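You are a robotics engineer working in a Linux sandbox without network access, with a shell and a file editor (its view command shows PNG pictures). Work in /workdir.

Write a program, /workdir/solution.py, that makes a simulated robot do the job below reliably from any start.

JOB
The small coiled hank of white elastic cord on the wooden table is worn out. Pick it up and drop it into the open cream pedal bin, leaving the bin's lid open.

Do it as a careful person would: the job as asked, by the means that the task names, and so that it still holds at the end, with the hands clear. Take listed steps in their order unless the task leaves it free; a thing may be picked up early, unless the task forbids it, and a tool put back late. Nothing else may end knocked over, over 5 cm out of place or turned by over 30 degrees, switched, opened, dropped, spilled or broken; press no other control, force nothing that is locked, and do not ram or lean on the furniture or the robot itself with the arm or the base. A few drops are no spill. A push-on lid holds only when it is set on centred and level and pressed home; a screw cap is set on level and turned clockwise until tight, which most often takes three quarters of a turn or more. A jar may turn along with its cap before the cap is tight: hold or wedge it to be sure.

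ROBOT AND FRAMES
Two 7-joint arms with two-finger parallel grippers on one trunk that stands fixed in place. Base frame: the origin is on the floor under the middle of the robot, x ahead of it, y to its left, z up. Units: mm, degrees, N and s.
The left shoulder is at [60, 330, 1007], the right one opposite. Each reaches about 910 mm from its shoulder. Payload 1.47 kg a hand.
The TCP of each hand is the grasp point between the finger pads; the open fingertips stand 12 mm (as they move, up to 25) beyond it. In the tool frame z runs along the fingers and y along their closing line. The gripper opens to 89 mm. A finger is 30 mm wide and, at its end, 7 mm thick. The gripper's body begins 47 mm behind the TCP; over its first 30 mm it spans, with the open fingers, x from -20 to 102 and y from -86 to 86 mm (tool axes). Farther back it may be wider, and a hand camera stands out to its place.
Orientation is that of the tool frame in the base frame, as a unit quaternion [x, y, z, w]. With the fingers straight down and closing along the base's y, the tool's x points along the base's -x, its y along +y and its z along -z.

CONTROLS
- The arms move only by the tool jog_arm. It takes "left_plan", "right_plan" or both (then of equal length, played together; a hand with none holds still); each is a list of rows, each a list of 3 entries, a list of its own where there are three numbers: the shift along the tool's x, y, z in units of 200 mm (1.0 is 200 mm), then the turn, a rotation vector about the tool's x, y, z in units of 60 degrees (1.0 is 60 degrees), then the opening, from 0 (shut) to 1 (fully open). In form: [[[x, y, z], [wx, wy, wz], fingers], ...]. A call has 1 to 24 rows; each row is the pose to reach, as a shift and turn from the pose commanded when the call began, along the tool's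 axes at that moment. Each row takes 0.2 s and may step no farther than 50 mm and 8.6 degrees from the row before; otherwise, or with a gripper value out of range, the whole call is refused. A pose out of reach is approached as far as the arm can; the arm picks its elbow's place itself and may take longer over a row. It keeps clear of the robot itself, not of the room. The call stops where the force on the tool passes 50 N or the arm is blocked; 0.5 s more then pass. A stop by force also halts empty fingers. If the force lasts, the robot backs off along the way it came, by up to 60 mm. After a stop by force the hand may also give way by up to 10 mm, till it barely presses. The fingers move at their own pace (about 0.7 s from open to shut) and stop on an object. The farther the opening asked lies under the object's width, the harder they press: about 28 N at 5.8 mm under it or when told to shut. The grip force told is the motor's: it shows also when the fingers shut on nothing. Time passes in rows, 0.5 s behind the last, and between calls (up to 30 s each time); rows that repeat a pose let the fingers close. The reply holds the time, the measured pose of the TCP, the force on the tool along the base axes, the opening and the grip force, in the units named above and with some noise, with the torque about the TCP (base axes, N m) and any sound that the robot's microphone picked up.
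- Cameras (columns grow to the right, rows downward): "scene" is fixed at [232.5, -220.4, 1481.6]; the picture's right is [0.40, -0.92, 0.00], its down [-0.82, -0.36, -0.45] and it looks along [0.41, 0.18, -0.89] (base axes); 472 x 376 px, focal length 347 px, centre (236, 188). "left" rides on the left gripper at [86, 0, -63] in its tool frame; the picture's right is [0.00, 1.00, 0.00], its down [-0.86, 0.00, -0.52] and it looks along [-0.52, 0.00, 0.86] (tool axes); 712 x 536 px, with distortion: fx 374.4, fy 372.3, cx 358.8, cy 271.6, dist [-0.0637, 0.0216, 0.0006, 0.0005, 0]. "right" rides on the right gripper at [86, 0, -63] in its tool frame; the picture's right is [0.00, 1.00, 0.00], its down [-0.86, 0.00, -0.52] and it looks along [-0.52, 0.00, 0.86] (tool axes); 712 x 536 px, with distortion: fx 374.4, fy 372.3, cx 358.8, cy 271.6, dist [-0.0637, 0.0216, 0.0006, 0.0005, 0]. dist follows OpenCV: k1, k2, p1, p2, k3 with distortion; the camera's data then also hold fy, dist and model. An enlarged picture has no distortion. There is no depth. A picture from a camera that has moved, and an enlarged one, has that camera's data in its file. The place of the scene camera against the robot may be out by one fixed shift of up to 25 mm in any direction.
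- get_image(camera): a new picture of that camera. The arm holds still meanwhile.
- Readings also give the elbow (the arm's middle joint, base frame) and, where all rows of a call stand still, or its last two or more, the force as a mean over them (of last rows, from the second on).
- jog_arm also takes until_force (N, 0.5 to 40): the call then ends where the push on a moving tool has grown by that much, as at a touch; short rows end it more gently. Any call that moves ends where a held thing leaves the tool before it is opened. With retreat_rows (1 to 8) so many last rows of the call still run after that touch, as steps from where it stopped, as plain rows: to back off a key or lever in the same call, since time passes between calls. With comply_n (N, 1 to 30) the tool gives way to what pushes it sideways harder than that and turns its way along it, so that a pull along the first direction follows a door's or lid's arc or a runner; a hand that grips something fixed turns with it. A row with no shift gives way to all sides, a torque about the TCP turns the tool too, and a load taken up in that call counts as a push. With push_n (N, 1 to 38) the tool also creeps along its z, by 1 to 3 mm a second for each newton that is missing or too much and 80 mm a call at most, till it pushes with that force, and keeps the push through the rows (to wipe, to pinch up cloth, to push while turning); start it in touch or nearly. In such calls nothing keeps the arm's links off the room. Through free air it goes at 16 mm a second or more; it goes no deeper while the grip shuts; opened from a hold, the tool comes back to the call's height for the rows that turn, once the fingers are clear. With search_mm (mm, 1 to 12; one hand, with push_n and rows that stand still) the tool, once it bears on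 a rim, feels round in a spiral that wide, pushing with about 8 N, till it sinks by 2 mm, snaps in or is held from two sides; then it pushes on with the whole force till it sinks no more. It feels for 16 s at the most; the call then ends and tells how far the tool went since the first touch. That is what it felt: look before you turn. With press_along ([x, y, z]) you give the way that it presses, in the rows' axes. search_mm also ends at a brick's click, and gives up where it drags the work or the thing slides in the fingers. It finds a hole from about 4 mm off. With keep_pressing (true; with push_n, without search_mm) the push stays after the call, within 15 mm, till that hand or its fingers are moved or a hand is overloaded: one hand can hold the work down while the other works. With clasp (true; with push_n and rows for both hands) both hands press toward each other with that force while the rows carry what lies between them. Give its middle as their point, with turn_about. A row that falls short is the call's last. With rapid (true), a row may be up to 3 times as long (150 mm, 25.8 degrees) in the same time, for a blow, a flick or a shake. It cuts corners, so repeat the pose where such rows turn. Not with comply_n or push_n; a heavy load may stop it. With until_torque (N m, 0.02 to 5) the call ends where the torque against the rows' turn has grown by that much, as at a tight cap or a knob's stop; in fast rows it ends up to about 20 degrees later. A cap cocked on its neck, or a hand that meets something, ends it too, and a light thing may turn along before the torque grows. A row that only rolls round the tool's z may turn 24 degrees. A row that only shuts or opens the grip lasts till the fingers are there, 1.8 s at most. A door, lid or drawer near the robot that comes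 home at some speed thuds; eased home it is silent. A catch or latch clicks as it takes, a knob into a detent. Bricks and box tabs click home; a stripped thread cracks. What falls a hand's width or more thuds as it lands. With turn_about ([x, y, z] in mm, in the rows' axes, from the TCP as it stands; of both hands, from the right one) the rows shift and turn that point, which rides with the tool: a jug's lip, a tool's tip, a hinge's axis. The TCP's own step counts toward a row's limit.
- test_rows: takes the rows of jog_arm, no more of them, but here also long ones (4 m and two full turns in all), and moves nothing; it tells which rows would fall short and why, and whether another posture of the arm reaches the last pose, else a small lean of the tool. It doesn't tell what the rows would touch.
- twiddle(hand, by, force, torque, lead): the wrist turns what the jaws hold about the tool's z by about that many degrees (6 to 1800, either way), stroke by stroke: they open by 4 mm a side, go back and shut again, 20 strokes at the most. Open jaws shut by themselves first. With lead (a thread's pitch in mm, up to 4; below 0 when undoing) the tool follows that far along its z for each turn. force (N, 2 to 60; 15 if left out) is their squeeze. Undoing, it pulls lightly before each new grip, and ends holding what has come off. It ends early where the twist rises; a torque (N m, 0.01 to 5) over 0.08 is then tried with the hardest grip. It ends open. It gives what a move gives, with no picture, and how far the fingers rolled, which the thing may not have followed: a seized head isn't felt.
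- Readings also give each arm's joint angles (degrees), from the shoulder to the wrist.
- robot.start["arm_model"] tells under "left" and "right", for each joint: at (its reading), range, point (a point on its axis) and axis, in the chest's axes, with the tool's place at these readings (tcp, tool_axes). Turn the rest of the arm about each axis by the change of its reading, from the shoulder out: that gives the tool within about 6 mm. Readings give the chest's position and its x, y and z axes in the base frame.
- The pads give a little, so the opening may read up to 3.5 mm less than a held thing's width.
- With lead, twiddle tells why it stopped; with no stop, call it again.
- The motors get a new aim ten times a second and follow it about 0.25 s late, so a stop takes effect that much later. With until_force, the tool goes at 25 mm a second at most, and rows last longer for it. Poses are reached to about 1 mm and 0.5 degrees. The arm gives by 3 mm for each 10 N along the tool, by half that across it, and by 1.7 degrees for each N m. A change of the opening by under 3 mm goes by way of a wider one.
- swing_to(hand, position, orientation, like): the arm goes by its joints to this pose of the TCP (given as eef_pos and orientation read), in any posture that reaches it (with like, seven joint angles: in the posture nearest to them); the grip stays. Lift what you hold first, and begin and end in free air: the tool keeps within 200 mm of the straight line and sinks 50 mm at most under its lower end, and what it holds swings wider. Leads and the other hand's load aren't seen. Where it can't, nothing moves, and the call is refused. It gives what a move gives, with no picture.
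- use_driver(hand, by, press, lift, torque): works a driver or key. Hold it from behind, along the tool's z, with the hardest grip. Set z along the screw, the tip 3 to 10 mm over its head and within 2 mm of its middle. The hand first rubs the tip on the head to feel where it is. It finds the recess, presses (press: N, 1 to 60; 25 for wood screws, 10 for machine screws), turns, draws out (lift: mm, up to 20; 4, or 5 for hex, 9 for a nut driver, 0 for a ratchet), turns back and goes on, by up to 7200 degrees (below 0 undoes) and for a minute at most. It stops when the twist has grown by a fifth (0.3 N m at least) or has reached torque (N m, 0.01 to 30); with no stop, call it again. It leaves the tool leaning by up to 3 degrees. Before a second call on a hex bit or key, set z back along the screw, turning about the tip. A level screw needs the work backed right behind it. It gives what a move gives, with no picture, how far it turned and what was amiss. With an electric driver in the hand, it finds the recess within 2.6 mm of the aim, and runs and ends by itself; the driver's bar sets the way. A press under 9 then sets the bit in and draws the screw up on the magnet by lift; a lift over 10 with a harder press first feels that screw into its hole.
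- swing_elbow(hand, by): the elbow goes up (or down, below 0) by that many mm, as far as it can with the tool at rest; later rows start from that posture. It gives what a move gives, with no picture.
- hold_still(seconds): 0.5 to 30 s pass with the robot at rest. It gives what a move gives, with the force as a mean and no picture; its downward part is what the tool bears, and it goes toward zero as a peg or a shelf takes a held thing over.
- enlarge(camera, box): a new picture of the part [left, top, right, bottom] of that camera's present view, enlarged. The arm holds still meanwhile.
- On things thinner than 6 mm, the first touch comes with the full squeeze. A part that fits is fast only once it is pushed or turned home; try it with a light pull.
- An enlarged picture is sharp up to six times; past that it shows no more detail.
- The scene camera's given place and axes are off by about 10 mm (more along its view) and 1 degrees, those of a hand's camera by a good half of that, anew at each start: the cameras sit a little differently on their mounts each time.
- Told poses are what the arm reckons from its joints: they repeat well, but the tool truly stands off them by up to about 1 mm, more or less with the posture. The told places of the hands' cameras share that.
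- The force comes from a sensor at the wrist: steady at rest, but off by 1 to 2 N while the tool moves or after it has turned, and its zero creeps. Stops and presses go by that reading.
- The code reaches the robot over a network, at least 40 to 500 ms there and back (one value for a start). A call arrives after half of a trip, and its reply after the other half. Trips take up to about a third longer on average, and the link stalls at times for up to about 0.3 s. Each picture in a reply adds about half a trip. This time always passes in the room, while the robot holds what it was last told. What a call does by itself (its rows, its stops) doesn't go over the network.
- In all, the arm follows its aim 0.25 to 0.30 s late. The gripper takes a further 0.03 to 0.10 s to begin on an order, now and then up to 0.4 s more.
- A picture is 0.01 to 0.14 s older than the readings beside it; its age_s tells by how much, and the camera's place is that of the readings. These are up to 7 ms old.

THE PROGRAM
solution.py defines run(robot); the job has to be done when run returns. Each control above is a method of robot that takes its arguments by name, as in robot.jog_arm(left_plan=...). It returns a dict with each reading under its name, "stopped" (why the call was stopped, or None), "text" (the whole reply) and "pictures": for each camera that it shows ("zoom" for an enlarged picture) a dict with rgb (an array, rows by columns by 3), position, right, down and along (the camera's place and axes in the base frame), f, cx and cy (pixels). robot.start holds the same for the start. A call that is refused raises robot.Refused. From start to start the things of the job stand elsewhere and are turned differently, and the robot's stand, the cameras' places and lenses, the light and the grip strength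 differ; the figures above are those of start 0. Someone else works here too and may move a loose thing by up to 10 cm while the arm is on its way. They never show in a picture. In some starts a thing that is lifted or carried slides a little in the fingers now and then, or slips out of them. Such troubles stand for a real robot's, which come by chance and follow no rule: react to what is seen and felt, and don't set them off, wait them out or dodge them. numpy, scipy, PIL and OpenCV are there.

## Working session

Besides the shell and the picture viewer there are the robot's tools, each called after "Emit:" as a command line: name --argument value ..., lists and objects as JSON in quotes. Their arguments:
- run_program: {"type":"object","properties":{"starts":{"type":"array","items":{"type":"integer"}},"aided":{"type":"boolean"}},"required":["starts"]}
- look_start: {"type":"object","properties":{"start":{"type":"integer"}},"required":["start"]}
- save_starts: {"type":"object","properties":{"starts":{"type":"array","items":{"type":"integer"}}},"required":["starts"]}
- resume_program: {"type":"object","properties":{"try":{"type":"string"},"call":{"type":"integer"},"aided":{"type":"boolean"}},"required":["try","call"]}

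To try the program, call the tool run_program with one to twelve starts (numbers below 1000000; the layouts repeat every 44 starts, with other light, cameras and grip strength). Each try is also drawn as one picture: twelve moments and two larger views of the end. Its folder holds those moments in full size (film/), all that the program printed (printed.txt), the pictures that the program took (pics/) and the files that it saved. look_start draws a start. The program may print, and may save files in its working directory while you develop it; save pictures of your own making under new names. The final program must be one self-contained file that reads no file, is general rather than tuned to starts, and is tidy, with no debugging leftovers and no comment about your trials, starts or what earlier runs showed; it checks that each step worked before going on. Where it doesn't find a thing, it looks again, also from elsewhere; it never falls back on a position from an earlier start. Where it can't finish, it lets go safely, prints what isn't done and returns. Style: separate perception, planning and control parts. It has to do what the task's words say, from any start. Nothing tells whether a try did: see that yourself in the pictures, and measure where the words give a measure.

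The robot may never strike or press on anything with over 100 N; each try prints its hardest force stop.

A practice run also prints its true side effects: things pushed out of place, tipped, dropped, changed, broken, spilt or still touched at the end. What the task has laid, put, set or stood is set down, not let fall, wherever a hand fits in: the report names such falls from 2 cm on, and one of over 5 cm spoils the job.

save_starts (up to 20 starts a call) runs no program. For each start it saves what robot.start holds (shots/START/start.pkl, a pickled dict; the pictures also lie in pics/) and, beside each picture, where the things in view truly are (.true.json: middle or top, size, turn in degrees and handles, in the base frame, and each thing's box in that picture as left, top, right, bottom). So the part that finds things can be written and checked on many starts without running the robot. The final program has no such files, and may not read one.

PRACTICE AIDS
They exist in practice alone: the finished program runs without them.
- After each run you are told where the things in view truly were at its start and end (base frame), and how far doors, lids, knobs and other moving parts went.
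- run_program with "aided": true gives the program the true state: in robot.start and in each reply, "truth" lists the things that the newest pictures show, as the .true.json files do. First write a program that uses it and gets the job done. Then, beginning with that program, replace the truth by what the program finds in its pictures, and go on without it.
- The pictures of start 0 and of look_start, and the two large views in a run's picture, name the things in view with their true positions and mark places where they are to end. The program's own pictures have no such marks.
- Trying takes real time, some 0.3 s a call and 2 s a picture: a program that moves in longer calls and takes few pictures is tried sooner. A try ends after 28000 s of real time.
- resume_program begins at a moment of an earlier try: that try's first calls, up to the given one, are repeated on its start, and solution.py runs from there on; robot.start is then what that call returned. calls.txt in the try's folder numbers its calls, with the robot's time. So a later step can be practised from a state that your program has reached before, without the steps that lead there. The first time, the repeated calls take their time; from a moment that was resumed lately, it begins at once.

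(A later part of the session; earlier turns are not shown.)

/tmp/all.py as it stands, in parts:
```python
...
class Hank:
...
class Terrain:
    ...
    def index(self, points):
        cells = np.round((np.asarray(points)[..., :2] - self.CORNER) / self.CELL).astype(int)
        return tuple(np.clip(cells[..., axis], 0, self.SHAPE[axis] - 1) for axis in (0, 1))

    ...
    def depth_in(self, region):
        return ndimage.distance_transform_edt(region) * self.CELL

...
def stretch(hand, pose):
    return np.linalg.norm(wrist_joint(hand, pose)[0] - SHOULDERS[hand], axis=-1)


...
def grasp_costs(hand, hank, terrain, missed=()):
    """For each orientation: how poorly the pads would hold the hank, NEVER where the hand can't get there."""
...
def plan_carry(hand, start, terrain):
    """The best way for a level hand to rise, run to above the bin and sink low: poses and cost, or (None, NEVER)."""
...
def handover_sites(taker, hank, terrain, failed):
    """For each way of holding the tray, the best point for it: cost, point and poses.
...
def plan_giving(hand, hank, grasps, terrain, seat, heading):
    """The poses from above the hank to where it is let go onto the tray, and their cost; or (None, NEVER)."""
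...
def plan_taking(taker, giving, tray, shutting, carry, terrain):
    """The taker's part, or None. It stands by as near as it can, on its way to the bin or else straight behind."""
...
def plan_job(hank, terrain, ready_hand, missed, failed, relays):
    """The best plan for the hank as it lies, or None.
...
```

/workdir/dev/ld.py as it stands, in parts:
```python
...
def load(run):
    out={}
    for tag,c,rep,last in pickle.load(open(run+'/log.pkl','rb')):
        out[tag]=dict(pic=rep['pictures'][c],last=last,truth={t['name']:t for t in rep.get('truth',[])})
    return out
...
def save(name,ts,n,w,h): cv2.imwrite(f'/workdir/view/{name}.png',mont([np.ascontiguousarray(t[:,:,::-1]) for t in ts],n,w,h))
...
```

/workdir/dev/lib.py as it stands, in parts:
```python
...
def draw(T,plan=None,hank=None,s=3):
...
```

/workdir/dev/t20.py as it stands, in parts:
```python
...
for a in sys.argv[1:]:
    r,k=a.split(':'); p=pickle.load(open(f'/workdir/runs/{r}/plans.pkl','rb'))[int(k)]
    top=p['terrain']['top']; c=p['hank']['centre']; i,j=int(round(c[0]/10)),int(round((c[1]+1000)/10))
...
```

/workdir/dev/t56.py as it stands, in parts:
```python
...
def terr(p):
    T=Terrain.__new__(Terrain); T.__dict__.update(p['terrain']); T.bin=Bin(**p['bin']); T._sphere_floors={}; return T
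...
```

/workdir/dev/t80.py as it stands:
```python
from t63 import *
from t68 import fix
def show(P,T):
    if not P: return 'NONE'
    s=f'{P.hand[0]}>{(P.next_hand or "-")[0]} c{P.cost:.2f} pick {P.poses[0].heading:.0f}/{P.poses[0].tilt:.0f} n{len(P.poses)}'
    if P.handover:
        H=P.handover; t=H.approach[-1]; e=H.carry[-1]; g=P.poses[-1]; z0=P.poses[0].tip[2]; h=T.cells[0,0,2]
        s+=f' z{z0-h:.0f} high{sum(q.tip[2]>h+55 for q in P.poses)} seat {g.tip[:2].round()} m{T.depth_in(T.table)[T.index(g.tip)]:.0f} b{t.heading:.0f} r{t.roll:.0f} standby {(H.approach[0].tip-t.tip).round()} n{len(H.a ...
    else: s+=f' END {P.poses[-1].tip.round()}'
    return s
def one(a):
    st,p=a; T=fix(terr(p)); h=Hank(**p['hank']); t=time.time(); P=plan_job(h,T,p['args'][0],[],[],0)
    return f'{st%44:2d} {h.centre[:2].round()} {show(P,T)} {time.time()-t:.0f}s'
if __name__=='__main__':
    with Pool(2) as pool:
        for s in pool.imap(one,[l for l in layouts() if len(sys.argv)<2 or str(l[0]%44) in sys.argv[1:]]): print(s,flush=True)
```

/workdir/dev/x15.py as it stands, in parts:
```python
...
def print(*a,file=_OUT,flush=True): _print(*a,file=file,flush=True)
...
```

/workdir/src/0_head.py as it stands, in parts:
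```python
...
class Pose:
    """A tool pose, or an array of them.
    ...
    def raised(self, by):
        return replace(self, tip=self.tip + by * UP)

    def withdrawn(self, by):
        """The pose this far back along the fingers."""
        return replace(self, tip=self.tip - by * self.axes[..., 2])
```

```bash
cd /workdir/dev && cat t63.py t68.py | head -60; cat > t81.py <<'E'
from t80 import *
import pickle
from PIL import Image
ims=[]
for r in sys.argv[1:]:
    p=pickle.load(open(f'/workdir/runs/{r}/plans.pkl','rb'))[0]; T=terr(p); h=Hank(**p['hank'])
    P=plan_job(h,T,p['args'][0],[],[],0); print(r,show(P,T))
    c=draw(T,P,h,4); cv2.putText(c,r,(5,20),0,.6,(255,255,255),1); ims.append(c)
Image.fromarray(np.vstack([np.hstack(ims[i:i+2]) for i in range(0,len(ims),2)])).save('/workdir/view/t81.png')
E
python t81.py 074_start189 076_start277 074_start183 076_start271
```

```text
from t57 import *
def layouts():
    out={}
    for st,r in runs(56,57,58,63,64):
        try: P=pickle.load(open(r+'/plans.pkl','rb'))
        except: continue
        out[st%44]=(st,P[0])
    return [out[k] for k in sorted(out)]
def beam(T): T.top[(T.cells[...,0]<=140)&(np.abs(T.cells[...,1])<=460)]=740
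if __name__=='__main__':
  H=np.arange(-180,180,6.); Z=np.arange(865,480,-25.)
  for st,p in layouts():
    T=terr(p); beam(T); c=T.bin.centre; s=f'{st%44:2d} bin {c[:2].round()} lid {T.bin.lid_side}'
    for h in ('right','left'):
        best={}
        for off in [0*UP,*(45*level(np.arange(0,360,60.)))]:
          for roll in (90,-90):
            tips=(c+off)*(1,1,0)+Z[:,None,None]*UP+20*level(H); P=Pose(tips,H+0*Z[:,None],90.,roll)
            free=np.logical_and.accumulate(level_and_free(h,P,T),0)&level_and_free(h,replace(P,roll=roll*1.5),T)&level_and_free(h,replace(P,roll=roll*1.9),T)
            low=np.where(free,Z[:,None],999).min(0); inward=-SIDES[h]*wrap(H-bearing(SHOULDERS[h],level_wrist(h,P)[0]))>0
            for k,m in (('in',inward),('out',~inward)):
                best[k]=np.minimum(best.get(k,999),np.where(m,low,999))
        s+=f' | {h[0]} '+' '.join(f"{k} {v.min():.0f} ({(v<570).sum()*6}deg {H[v<570].mean() if (v<570).any() else 0:.0f})" for k,v in best.items())
    print(s)
from t63 import *
import sys
def fix(T):
    h=T.cells[0,0,2]; keep=T.top.copy(); near=span(T.cells,T.bin.centre)<215
    risen=(T.top>100)&(T.top<h-100)&(T.depth_in(~T.table)>60)&~near
    T.top[ndimage.binary_opening(risen)]=h+100; beam(T); return T
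def show(P):
    if not P: return 'NONE'
    s=f'{P.hand[0]}>{(P.next_hand or "-")[0]} c{P.cost:.2f} pick {P.poses[0].heading:.0f}/{P.poses[0].tilt:.0f} n{len(P.poses)}'
    if P.handover:
        H=P.handover; t=H.approach[2]; e=H.carry[-1]; W=level_wrist(P.next_hand,e)
        s+=f' seat {H.giving.tip[:2].round()} b{t.heading:.0f} roll{t.roll:.0f} top {max(q.tip[2] for q in H.carry):.0f} end z{e.tip[2]:.0f} h{e.heading:.0f} a{e.heading-bearing(SHOULDERS[P.next_hand],W):.0f} n{len(H.carry)}'
    else: s+=f' END {P.poses[-1].tip.round()}'
    return s
def one(a):
    st,p=a; T=fix(terr(p)); h=Hank(**p['hank']); t=time.time(); P=plan_job(h,T,p['args'][0],[],[],0)
    s=f'{st%44:2d} hank {h.centre[:2].round()} {show(P)} {time.time()-t:.1f}s'
    if P and P.handover: s+=f' off {span(P.handover.carry[-1].tip,T.bin.centre):.0f} roomy {max(level_cost(P.next_hand,q,T) for q in P.handover.carry):.1f}'
    return s
if __name__=='__main__':
    with Pool(2) as pool:
        for s in pool.imap(one,layouts()): print(s,flush=True)
074_start189 l>r c3.16 pick 42/20 n15 z31 high5 seat [703.  19.] m99 b72 r-90 standby [ -17. -167.    0.] n8 end z610 h24
076_start277 l>r c4.01 pick 42/15 n13 z29 high5 seat [568.   2.] m14 b12 r90 standby [-153.  -33.    0.] n7 end z513 h-36
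074_start183 l>r c2.51 pick -30/15 n22 z30 high5 seat [733. 159.] m28 b78 r90 standby [-108. -148.    0.] n8 end z488 h78
076_start271 l>r c3.90 pick -30/15 n21 z30 high5 seat [724. 149.] m14 b72 r90 standby [-110. -146.    0.] n8 end z487 h72
```

View /workdir/view/t81.png

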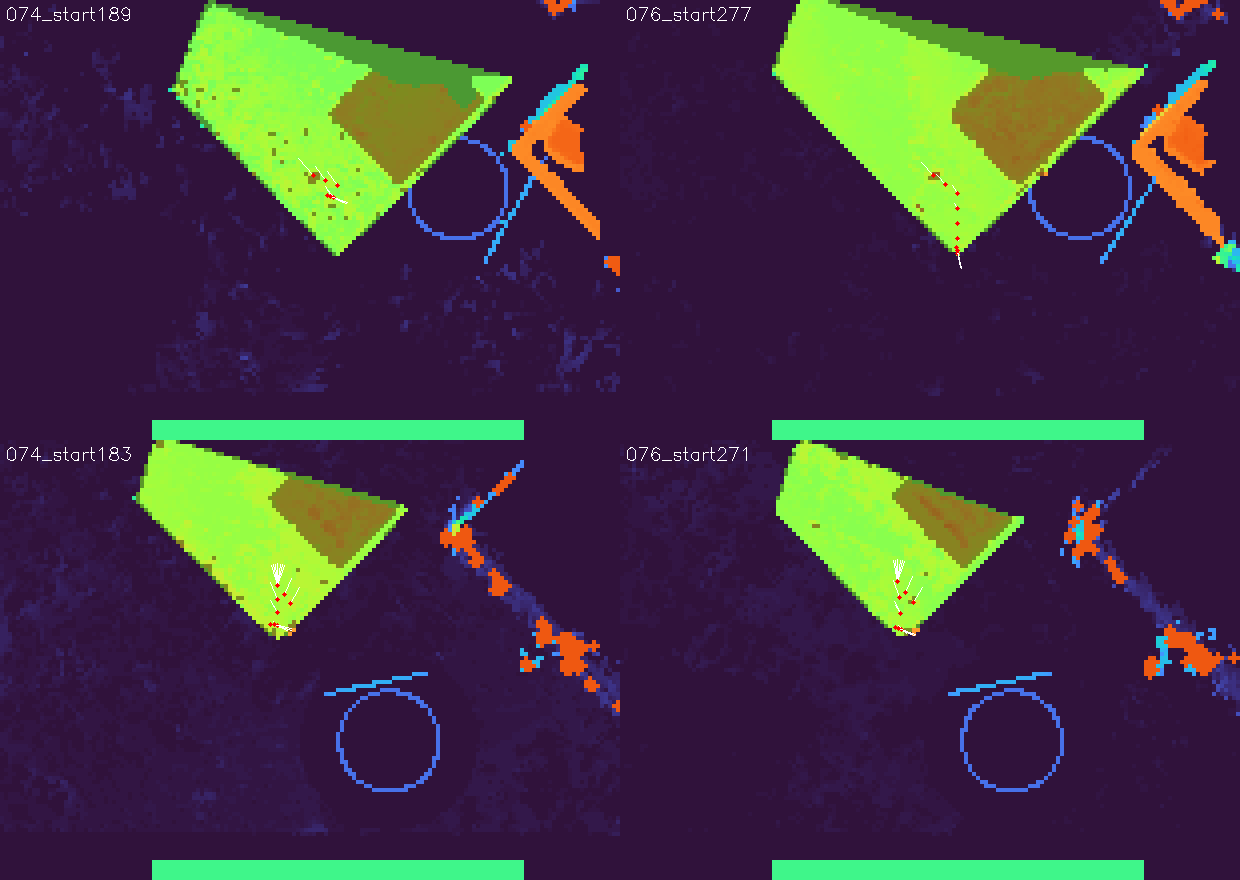

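```bash
cd /workdir/dev && cat > t82.py <<'E'
from t80 import *
import pickle
for r in sys.argv[1:]:
    p=pickle.load(open(f'/workdir/runs/{r}/plans.pkl','rb'))[0]; T=terr(p); h=Hank(**p['hank']); print(r,T.bin)
    g=grasp_costs('left',h,T); m=T.depth_in(T.table)
    for cost,seat,(tray,sh) in sorted(handover_sites('right',h,T,()),key=lambda s:s[0])[:16]:
        carry,cc=plan_carry('right',sh,T); giving,gc=plan_giving('left',h,g,T,seat,tray.heading)
        ok=carry and giving and plan_taking('right',giving,tray,sh,carry,T)
        print(f'{cost:.2f} {seat[:2]} m{m[T.index(seat)]:.0f} b{tray.heading} r{tray.roll} carry {min(cc,99):.2f}',carry and (carry[-1].tip.round(),carry[-1].heading,len(carry)),f'giving {min(gc,99):.2f}',giving and f'{max(stretch("left",q) for q in giving):.0f}',bool(ok))
E
python t82.py 074_start189 076_start277 076_start271
```

```text
074_start189 Bin(centre=array([ 722., -300.,  345.]), lid_side=240.0)
0.36 [700.  10.] m106 b72.0 r90.0 carry 4.51 (array([ 744., -261.,  685.]), np.float64(24.0), 3) giving 1.85 647 True
0.36 [700.  10.] m106 b72.0 r-90.0 carry 0.96 (array([ 700., -261.,  610.]), np.float64(24.0), 3) giving 1.85 647 True
0.36 [700.  10.] m106 b78.0 r90.0 carry 4.52 (array([ 744., -261.,  685.]), np.float64(24.0), 3) giving 1.85 645 True
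0.36 [700.  10.] m106 b78.0 r-90.0 carry 0.97 (array([ 700., -261.,  610.]), np.float64(24.0), 3) giving 1.85 645 True
0.36 [700.  10.] m106 b84.0 r90.0 carry 4.53 (array([ 744., -261.,  685.]), np.float64(24.0), 3) giving 1.85 645 True
0.36 [700.  10.] m106 b84.0 r-90.0 carry 0.98 (array([ 700., -261.,  610.]), np.float64(24.0), 3) giving 1.85 645 True
0.36 [700.  10.] m106 b90.0 r90.0 carry 4.54 (array([ 744., -261.,  685.]), np.float64(24.0), 3) giving 1.85 643 True
0.36 [700.  10.] m106 b90.0 r-90.0 carry 0.99 (array([ 700., -261.,  610.]), np.float64(24.0), 3) giving 1.85 643 True
0.36 [700.  10.] m106 b96.0 r90.0 carry 4.55 (array([ 744., -261.,  685.]), np.float64(24.0), 3) giving 1.91 642 True
0.36 [700.  10.] m106 b96.0 r-90.0 carry 1.00 (array([ 700., -261.,  610.]), np.float64(24.0), 3) giving 1.91 642 True
0.47 [680.   0.] m94 b66.0 r90.0 carry 4.50 (array([ 744., -261.,  685.]), np.float64(24.0), 3) giving 1.74 647 True
0.47 [680.   0.] m94 b66.0 r-90.0 carry 0.95 (array([ 700., -261.,  610.]), np.float64(24.0), 3) giving 1.74 647 True
0.58 [670.   0.] m86 b60.0 r90.0 carry 4.49 (array([ 744., -261.,  685.]), np.float64(24.0), 3) giving 1.75 647 True
0.58 [670.   0.] m86 b60.0 r-90.0 carry 0.94 (array([ 700., -261.,  610.]), np.float64(24.0), 3) giving 1.75 647 True
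0.75 [660.  20.] m71 b54.0 r90.0 carry 4.48 (array([ 744., -261.,  685.]), np.float64(24.0), 3) giving 1.72 647 True
0.75 [660.  20.] m71 b54.0 r-90.0 carry 0.93 (array([ 700., -261.,  610.]), np.float64(24.0), 3) giving 1.72 647 True
076_start277 Bin(centre=array([ 726., -304.,  345.]), lid_side=237.0)
0.36 [700.  10.] m106 b72.0 r90.0 carry 3.13 (array([ 748., -265.,  663.]), np.float64(30.0), 3) giving 1.88 647 True
0.36 [700.  10.] m106 b72.0 r-90.0 carry 1.89 (array([ 704., -265.,  638.]), np.float64(24.0), 3) giving 1.88 647 True
0.36 [700.  10.] m106 b78.0 r90.0 carry 3.14 (array([ 748., -265.,  663.]), np.float64(30.0), 3) giving 1.88 645 True
0.36 [700.  10.] m106 b78.0 r-90.0 carry 1.90 (array([ 704., -265.,  638.]), np.float64(24.0), 3) giving 1.88 645 True
0.36 [700.  10.] m106 b84.0 r90.0 carry 3.15 (array([ 748., -265.,  663.]), np.float64(30.0), 3) giving 1.88 645 True
0.36 [700.  10.] m106 b84.0 r-90.0 carry 1.91 (array([ 704., -265.,  638.]), np.float64(24.0), 3) giving 1.88 645 True
0.36 [700.  10.] m106 b90.0 r90.0 carry 3.16 (array([ 748., -265.,  663.]), np.float64(30.0), 3) giving 1.88 643 True
0.36 [700.  10.] m106 b90.0 r-90.0 carry 1.92 (array([ 704., -265.,  638.]), np.float64(24.0), 3) giving 1.88 643 True
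0.36 [700.  10.] m106 b96.0 r90.0 carry 3.17 (array([ 748., -265.,  663.]), np.float64(30.0), 3) giving 1.89 642 True
0.36 [700.  10.] m106 b96.0 r-90.0 carry 1.93 (array([ 704., -265.,  638.]), np.float64(24.0), 3) giving 1.89 642 True
0.47 [690.  20.] m92 b66.0 r90.0 carry 3.12 (array([ 748., -265.,  663.]), np.float64(30.0), 3) giving 1.86 647 True
0.47 [690.  20.] m92 b66.0 r-90.0 carry 1.88 (array([ 704., -265.,  638.]), np.float64(24.0), 3) giving 1.86 647 True
0.58 [670.  10.] m85 b60.0 r90.0 carry 3.11 (array([ 748., -265.,  663.]), np.float64(30.0), 3) giving 1.85 645 True
0.58 [670.  10.] m85 b60.0 r-90.0 carry 1.87 (array([ 704., -265.,  638.]), np.float64(24.0), 3) giving 1.85 645 True
0.75 [660.  20.] m71 b54.0 r90.0 carry 3.10 (array([ 748., -265.,  663.]), np.float64(30.0), 3) giving 1.86 645 True
0.75 [660.  20.] m71 b54.0 r-90.0 carry 1.86 (array([ 704., -265.,  638.]), np.float64(24.0), 3) giving 1.86 645 True
076_start271 Bin(centre=array([ 442., -136.,  345.]), lid_side=12.0)
1.83 [730. 100.] m10 b78.0 r90.0 carry 0.11 (array([ 442., -136.,  487.]), np.float64(78.0), 3) giving 2.04 647 True
1.83 [730. 100.] m10 b78.0 r-90.0 carry 0.11 (array([ 442., -136.,  487.]), np.float64(78.0), 3) giving 2.04 647 True
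1.83 [730. 100.] m10 b84.0 r90.0 carry 0.11 (array([ 442., -136.,  487.]), np.float64(84.0), 3) giving 2.04 647 True
1.83 [730. 100.] m10 b84.0 r-90.0 carry 0.11 (array([ 442., -136.,  487.]), np.float64(84.0), 3) giving 2.04 647 True
2.61 [720. 140.] m20 b72.0 r90.0 carry 0.11 (array([ 442., -136.,  487.]), np.float64(72.0), 3) giving 1.17 645 True
2.61 [720. 140.] m20 b72.0 r-90.0 carry 0.11 (array([ 442., -136.,  487.]), np.float64(72.0), 3) giving 1.17 645 True
2.86 [710. 130.] m10 b66.0 r90.0 carry 0.11 (array([ 442., -136.,  487.]), np.float64(66.0), 3) giving 1.09 646 True
2.86 [710. 130.] m10 b66.0 r-90.0 carry 0.11 (array([ 442., -136.,  487.]), np.float64(66.0), 3) giving 1.09 646 True
```

```bash
cd /workdir/dev && cat > t83.py <<'E'
from t80 import *
import pickle,glob,re
p=pickle.load(open('/workdir/runs/076_start277/plans.pkl','rb'))[1]
print([round(float(stretch('left',Pose(**q)))) for q in p['poses']])
mx=[]
for f in sorted(glob.glob('/workdir/runs/07[456]_*/plans.pkl')):
    for p in pickle.load(open(f,'rb')):
        if not p['poses']: continue
        Q=[Pose(**q) for q in p['poses']]; h='left' if Q[-1].heading>0 else 'right'
        s=[float(stretch(h,q)) for q in Q]
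        mx.append((round(max(s[:-4])),round(s[-2]),round(s[-1]),round(float(stretch(h,Q[-1].withdrawn(20).raised(110)))),f.split('/')[3][9:]))
print(sorted(mx,key=lambda m:-m[3])[:22])
E
python t83.py; cd /workdir; grep -c "out of reach" runs/07[456]_*/trace.txt | grep -v ":0"; grep -h "out of reach" runs/07[456]_*/trace.txt | sed -E 's/el \[[^]]*\]//' | cut -c1-330
```

```text
[616, 632, 632, 619, 641, 631, 621, 612, 603, 591, 609, 626, 653, 653, 653, 644]
[(644, 653, 644, 680, '277'), (641, 653, 644, 680, '277'), (617, 645, 635, 675, '231'), (619, 644, 635, 673, '231'), (638, 642, 637, 667, '220'), (643, 643, 639, 666, '184'), (646, 643, 639, 666, '264'), (647, 643, 640, 665, '271'), (646, 642, 639, 664, '278'), (646, 641, 637, 664, '278'), (645, 641, 638, 663, '180'), (647, 642, 639, 663, '237'), (647, 640, 636, 663, '238'), (645, 641, 638, 663, '238'), (647, 640, 638, 663, '249'), (644, 641, 638, 662, '192'), (645, 641, 638, 662, '192'), (646, 639, 636, 662, '225'), (646, 639, 636, 662, '229'), (647, 640, 637, 662, '249'), (645, 639, 635, 662, '271'), (645, 639, 637, 661, '192')]
runs/074_start156/trace.txt:1
runs/074_start160/trace.txt:1
runs/074_start180/trace.txt:1
runs/074_start183/trace.txt:1
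runs/074_start184/trace.txt:1
runs/074_start189/trace.txt:1
runs/074_start190/trace.txt:1
runs/074_start192/trace.txt:1
runs/074_start195/trace.txt:1
runs/074_start201/trace.txt:1
runs/075_start220/trace.txt:1
runs/075_start222/trace.txt:1
runs/075_start225/trace.txt:1
runs/075_start231/trace.txt:1
runs/075_start232/trace.txt:1
runs/075_start237/trace.txt:1
runs/075_start238/trace.txt:1
runs/075_start240/trace.txt:1
runs/076_start242/trace.txt:1
runs/076_start247/trace.txt:1
runs/076_start249/trace.txt:1
runs/076_start264/trace.txt:1
runs/076_start268/trace.txt:2
runs/076_start277/trace.txt:2
runs/076_start278/trace.txt:1
runs/076_start289/trace.txt:1
    #206 t343.0 jog_arm left n3 [699.2, 30.2, 966.1] ask 35.2 gap 34.8 gf 0.0 F [0.6, 0.3, 1.8]  q [14 66  4 19 26 95 90]  ['left hand out of reach, approached as far as the arm can: row 3 (row 3: the arm is stretched; short by 10.0 mm and 0.0 degrees)']
    #73 t118.7 jog_arm left n3 [734.9, 161.4, 960.8] ask 35.3 gap 35.6 gf 0.0 F [-0.2, -1.4, -0.2]  q [ 4 65  0 21 30 97 84]  ['left hand out of reach, approached as far as the arm can: row 3 (row 3: the arm is stretched; short by 10.0 mm and 0.0 degrees)']
    #118 t238.2 jog_arm left n3 [718.7, 100.4, 943.1] ask 37.1 gap 37.3 gf 0.1 F [-0.3, -0.1, -0.3]  q [ 8 66  7 23 24 95 84]  ['left hand out of reach, approached as far as the arm can: row 3 (row 3: the arm is stretched; short by 34.0 mm and 0.0 degrees)']
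    #73 t111.8 jog_arm left n3 [734.8, 181.0, 962.9] ask 35.2 gap 34.8 gf 0.1 F [-1.2, -0.6, 0.7]  q [ 2 65 -3 21 32 99 83]  ['left hand out of reach, approached as far as the arm can: row 3 (row 3: the arm is stretched; short by 13.0 mm and 0.0 degrees)']
    #110 t185.5 jog_arm left n3 [736.1, 119.8, 949.6] ask 35.5 gap 35.3 gf 0.0 F [-0.7, -2.0, -1.9]  q [ 7 66  1 22 29 93 87]  ['left hand out of reach, approached as far as the arm can: row 3 (row 3: the arm is stretched; short by 34.0 mm and 0.0 degrees)']
    #82 t206.9 jog_arm left n3 [692.6, 28.8, 937.1] ask 34.8 gap 34.8 gf 0.2 F [1.2, -2.5, -2.4]  q [15 66  0 23 30 95 83]  ['left hand out of reach, approached as far as the arm can: row 3 (row 3: the arm is stretched; short by 37.0 mm and 0.0 degrees)']
    #198 t334.9 jog_arm left n3 [734.0, 123.7, 952.0] ask 36.7 gap 37.2 gf 0.1 F [0.0, -0.1, 0.0]  q [ 5 65  7 24 24 93 87]  ['left hand out of reach, approached as far as the arm can: row 3 (row 3: the arm is stretched; short by 33.0 mm and 0.0 degrees)']
    #136 t244.3 jog_arm left n3 [716.3, 62.5, 921.7] ask 35.0 gap 34.9 gf 0.2 F [0.5, -0.7, 0.9]  q [10 68 10 24 20 91 86]  ['left hand out of reach, approached as far as the arm can: row 2 (row 2: the arm is stretched; short by 20.0 mm and 0.0 degrees)']
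    #134 t217.9 jog_arm left n3 [733.4, 161.7, 968.8] ask 35.2 gap 35.3 gf 0.0 F [0.7, -0.1, -0.3]  q [ 2 64  6 23 24 96 85]  ['left hand out of reach, approached as far as the arm can: row 3 (row 3: the arm is stretched; short by 13.0 mm and 0.0 degrees)']
    #193 t341.5 jog_arm left n3 [734.7, 110.1, 942.7] ask 35.4 gap 35.9 gf 0.0 F [-0.4, -0.3, 0.4]  q [ 7 66  4 24 26 92 87]  ['left hand out of reach, approached as far as the arm can: row 3 (row 3: the arm is stretched; short by 38.0 mm and 0.0 degrees)']
    #122 t215.7 jog_arm left n3 [683.5, 90.5, 916.6] ask 35.2 gap 34.8 gf 0.2 F [0.1, -0.1, 0.1]  q [  8  69  14  22  15 101  70]  ['left hand out of reach, approached as far as the arm can: row 2 (row 2: the arm is stretched; short by 25.0 mm and 0.0 degrees)']
    #76 t140.1 jog_arm left n3 [725.3, 85.6, 967.8] ask 36.0 gap 36.3 gf 0.1 F [-0.5, 0.3, -0.4]  q [ 9 65  7 21 23 93 91]  ['left hand out of reach, approached as far as the arm can: row 3 (row 3: the arm is stretched; short by 11.0 mm and 0.0 degrees)']
    #75 t121.2 jog_arm left n3 [727.0, 139.5, 938.4] ask 34.8 gap 34.3 gf 0.0 F [-0.3, 1.9, 0.5]  q [ 3 66 12 24 18 95 81]  ['left hand out of reach, approached as far as the arm can: row 3 (row 3: the arm is stretched; short by 37.0 mm and 0.0 degrees)']
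    #88 t141.0 jog_arm left n3 [650.1, 241.1, 895.6] ask 35.2 gap 34.8 gf 0.0 F [0.7, 1.2, -1.2]  q [  1  68   7  23   9 115  31]  ['left hand out of reach, approached as far as the arm can: row 1 (row 1: the arm is stretched; short by 11.0 mm and 0.0 degrees)']
    #89 t155.3 jog_arm left n3 [716.7, 98.0, 954.3] ask 35.3 gap 35.6 gf 0.0 F [-0.1, -0.6, 0.4]  q [ 8 65  8 23 23 95 84]  ['left hand out of reach, approached as far as the arm can: row 3 (row 3: the arm is stretched; short by 19.0 mm and 0.0 degrees)']
    #122 t187.9 jog_arm left n3 [737.3, 143.2, 951.8] ask 34.8 gap 35.2 gf 0.1 F [0.8, -0.1, -0.7]  q [ 4 66  6 22 25 94 86]  ['left hand out of reach, approached as far as the arm can: row 3 (row 3: the arm is stretched; short by 25.0 mm and 0.0 degrees)']
    #93 t163.2 jog_arm left n3 [743.3, 152.9, 921.1] ask 36.5 gap 36.8 gf 0.0 F [0.0, -0.3, 0.1]  q [ 2 68 12 24 19 92 85]  ['left hand out of reach, approached as far as the arm can: row 2 (row 2: the arm is stretched; short by 22.0 mm and 0.0 degrees)']
    #67 t106.8 jog_arm left n3 [737.2, 139.9, 943.7] ask 36.0 gap 36.3 gf 0.0 F [-0.9, -0.3, -0.8]  q [ 4 66  6 24 25 93 86]  ['left hand out of reach, approached as far as the arm can: row 3 (row 3: the arm is stretched; short by 34.0 mm and 0.0 degrees)']
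    #84 t165.6 jog_arm left n3 [736.9, 113.8, 932.6] ask 35.9 gap 36.5 gf 0.0 F [-0.2, 0.0, 0.3]  q [ 5 67 12 23 19 91 88]  ['left hand out of reach, approached as far as the arm can: row 3 (row 3: the arm is stretched; short by 37.0 mm and 0.0 degrees)']
    #75 t118.9 jog_arm left n3 [736.6, 133.3, 941.6] ask 36.5 gap 36.8 gf 0.1 F [-0.6, 3.0, -0.3]  q [ 5 66  3 24 27 93 86]  ['left hand out of reach, approached as far as the arm can: row 2 (row 2: the arm is stretched; short by 5.0 mm and 0.0 degrees)']
    #150 t270.6 jog_arm left n3 [718.3, 69.0, 924.0] ask 35.7 gap 36.0 gf 0.1 F [0.3, -1.4, 1.9]  q [11 69  2 21 28 93 85]  ['left hand out of reach, approached as far as the arm can: row 2 (row 2: the arm is stretched; short by 19.0 mm and 0.0 degrees)']
    #105 t205.8 jog_arm left n3 [711.4, 102.1, 915.5] ask 34.0 gap 34.0 gf 0.1 F [0.2, -0.5, -2.3]  q [10 69 -3 21 32 98 76]  ['left hand out of reach, approached as far as the arm can: row 2 (row 2: the arm is stretched; short by 25.0 mm and 0.0 degrees)']
    #83 t146.9 jog_arm left n6 [703.3, 112.9, 987.9] ask 55.0 gap 54.2 gf 0.0 F [-0.1, -0.3, 0.1]  q [ 10  76  31  -4   0 107  95]  ['left hand out of reach, approached as far as the arm can: row 1 (row 1: joint 4 at its end (1 is at the shoulder); short by 12.0 mm and 0.0 degrees)']
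  #88 t159.4 jog_arm left n21 [684.9, 104.6, 1028.3] ask 55.0 gap 54.2 gf 0.1 F [-0.5, 0.6, 0.1]  q [ 22  69  22  -3 -25 111  32]  ['left hand out of reach, approached as far as the arm can: row 16 (row 16: joint 4 at its end (1 is at the shoulder); short by 4.0 mm and 9.0 degrees)']
  #89 t200.4 jog_arm left n16 [584.5, 5.3, 860.7] ask 15.7 gap 18.3 gf 8.6 F [0.4, -0.9, -0.2]  q [ 24  73   3  20  15 111  39]  ['left hand out of reach, approached as far as the arm can: row 13 (row 13: the arm is stretched; short by 7.0 mm and 2.0 degrees)'] || right [520.8, -8.9, 862.8] F [-2.2, -2.1, -5.0] q [  45   26    4
    #91 t203.4 jog_arm left n13 [585.8, 7.4, 861.4] ask 15.7 gap 18.3 gf 8.6 F [0.6, -0.4, -0.3]  q [ 24  74   4  17  14 112  40]  ['left hand out of reach, approached as far as the arm can: row 1 (row 1: the arm is stretched; short by 5.0 mm and 1.0 degrees)']
    #173 t289.3 jog_arm left n3 [725.3, 122.8, 930.8] ask 35.5 gap 34.7 gf 0.0 F [-0.5, 0.4, 0.9]  q [ 6 66  6 24 24 94 81]  ['left hand out of reach, approached as far as the arm can: row 2 (row 2: the arm is stretched; short by 13.0 mm and 0.0 degrees)']
    #74 t127.3 jog_arm left n3 [736.5, 113.6, 936.3] ask 40.9 gap 41.2 gf 0.1 F [0.0, 0.0, 0.2]  q [ 6 69  7 20 24 93 88]  ['left hand out of reach, approached as far as the arm can: row 3 (row 3: the arm is stretched; short by 37.0 mm and 0.0 degrees)']
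```

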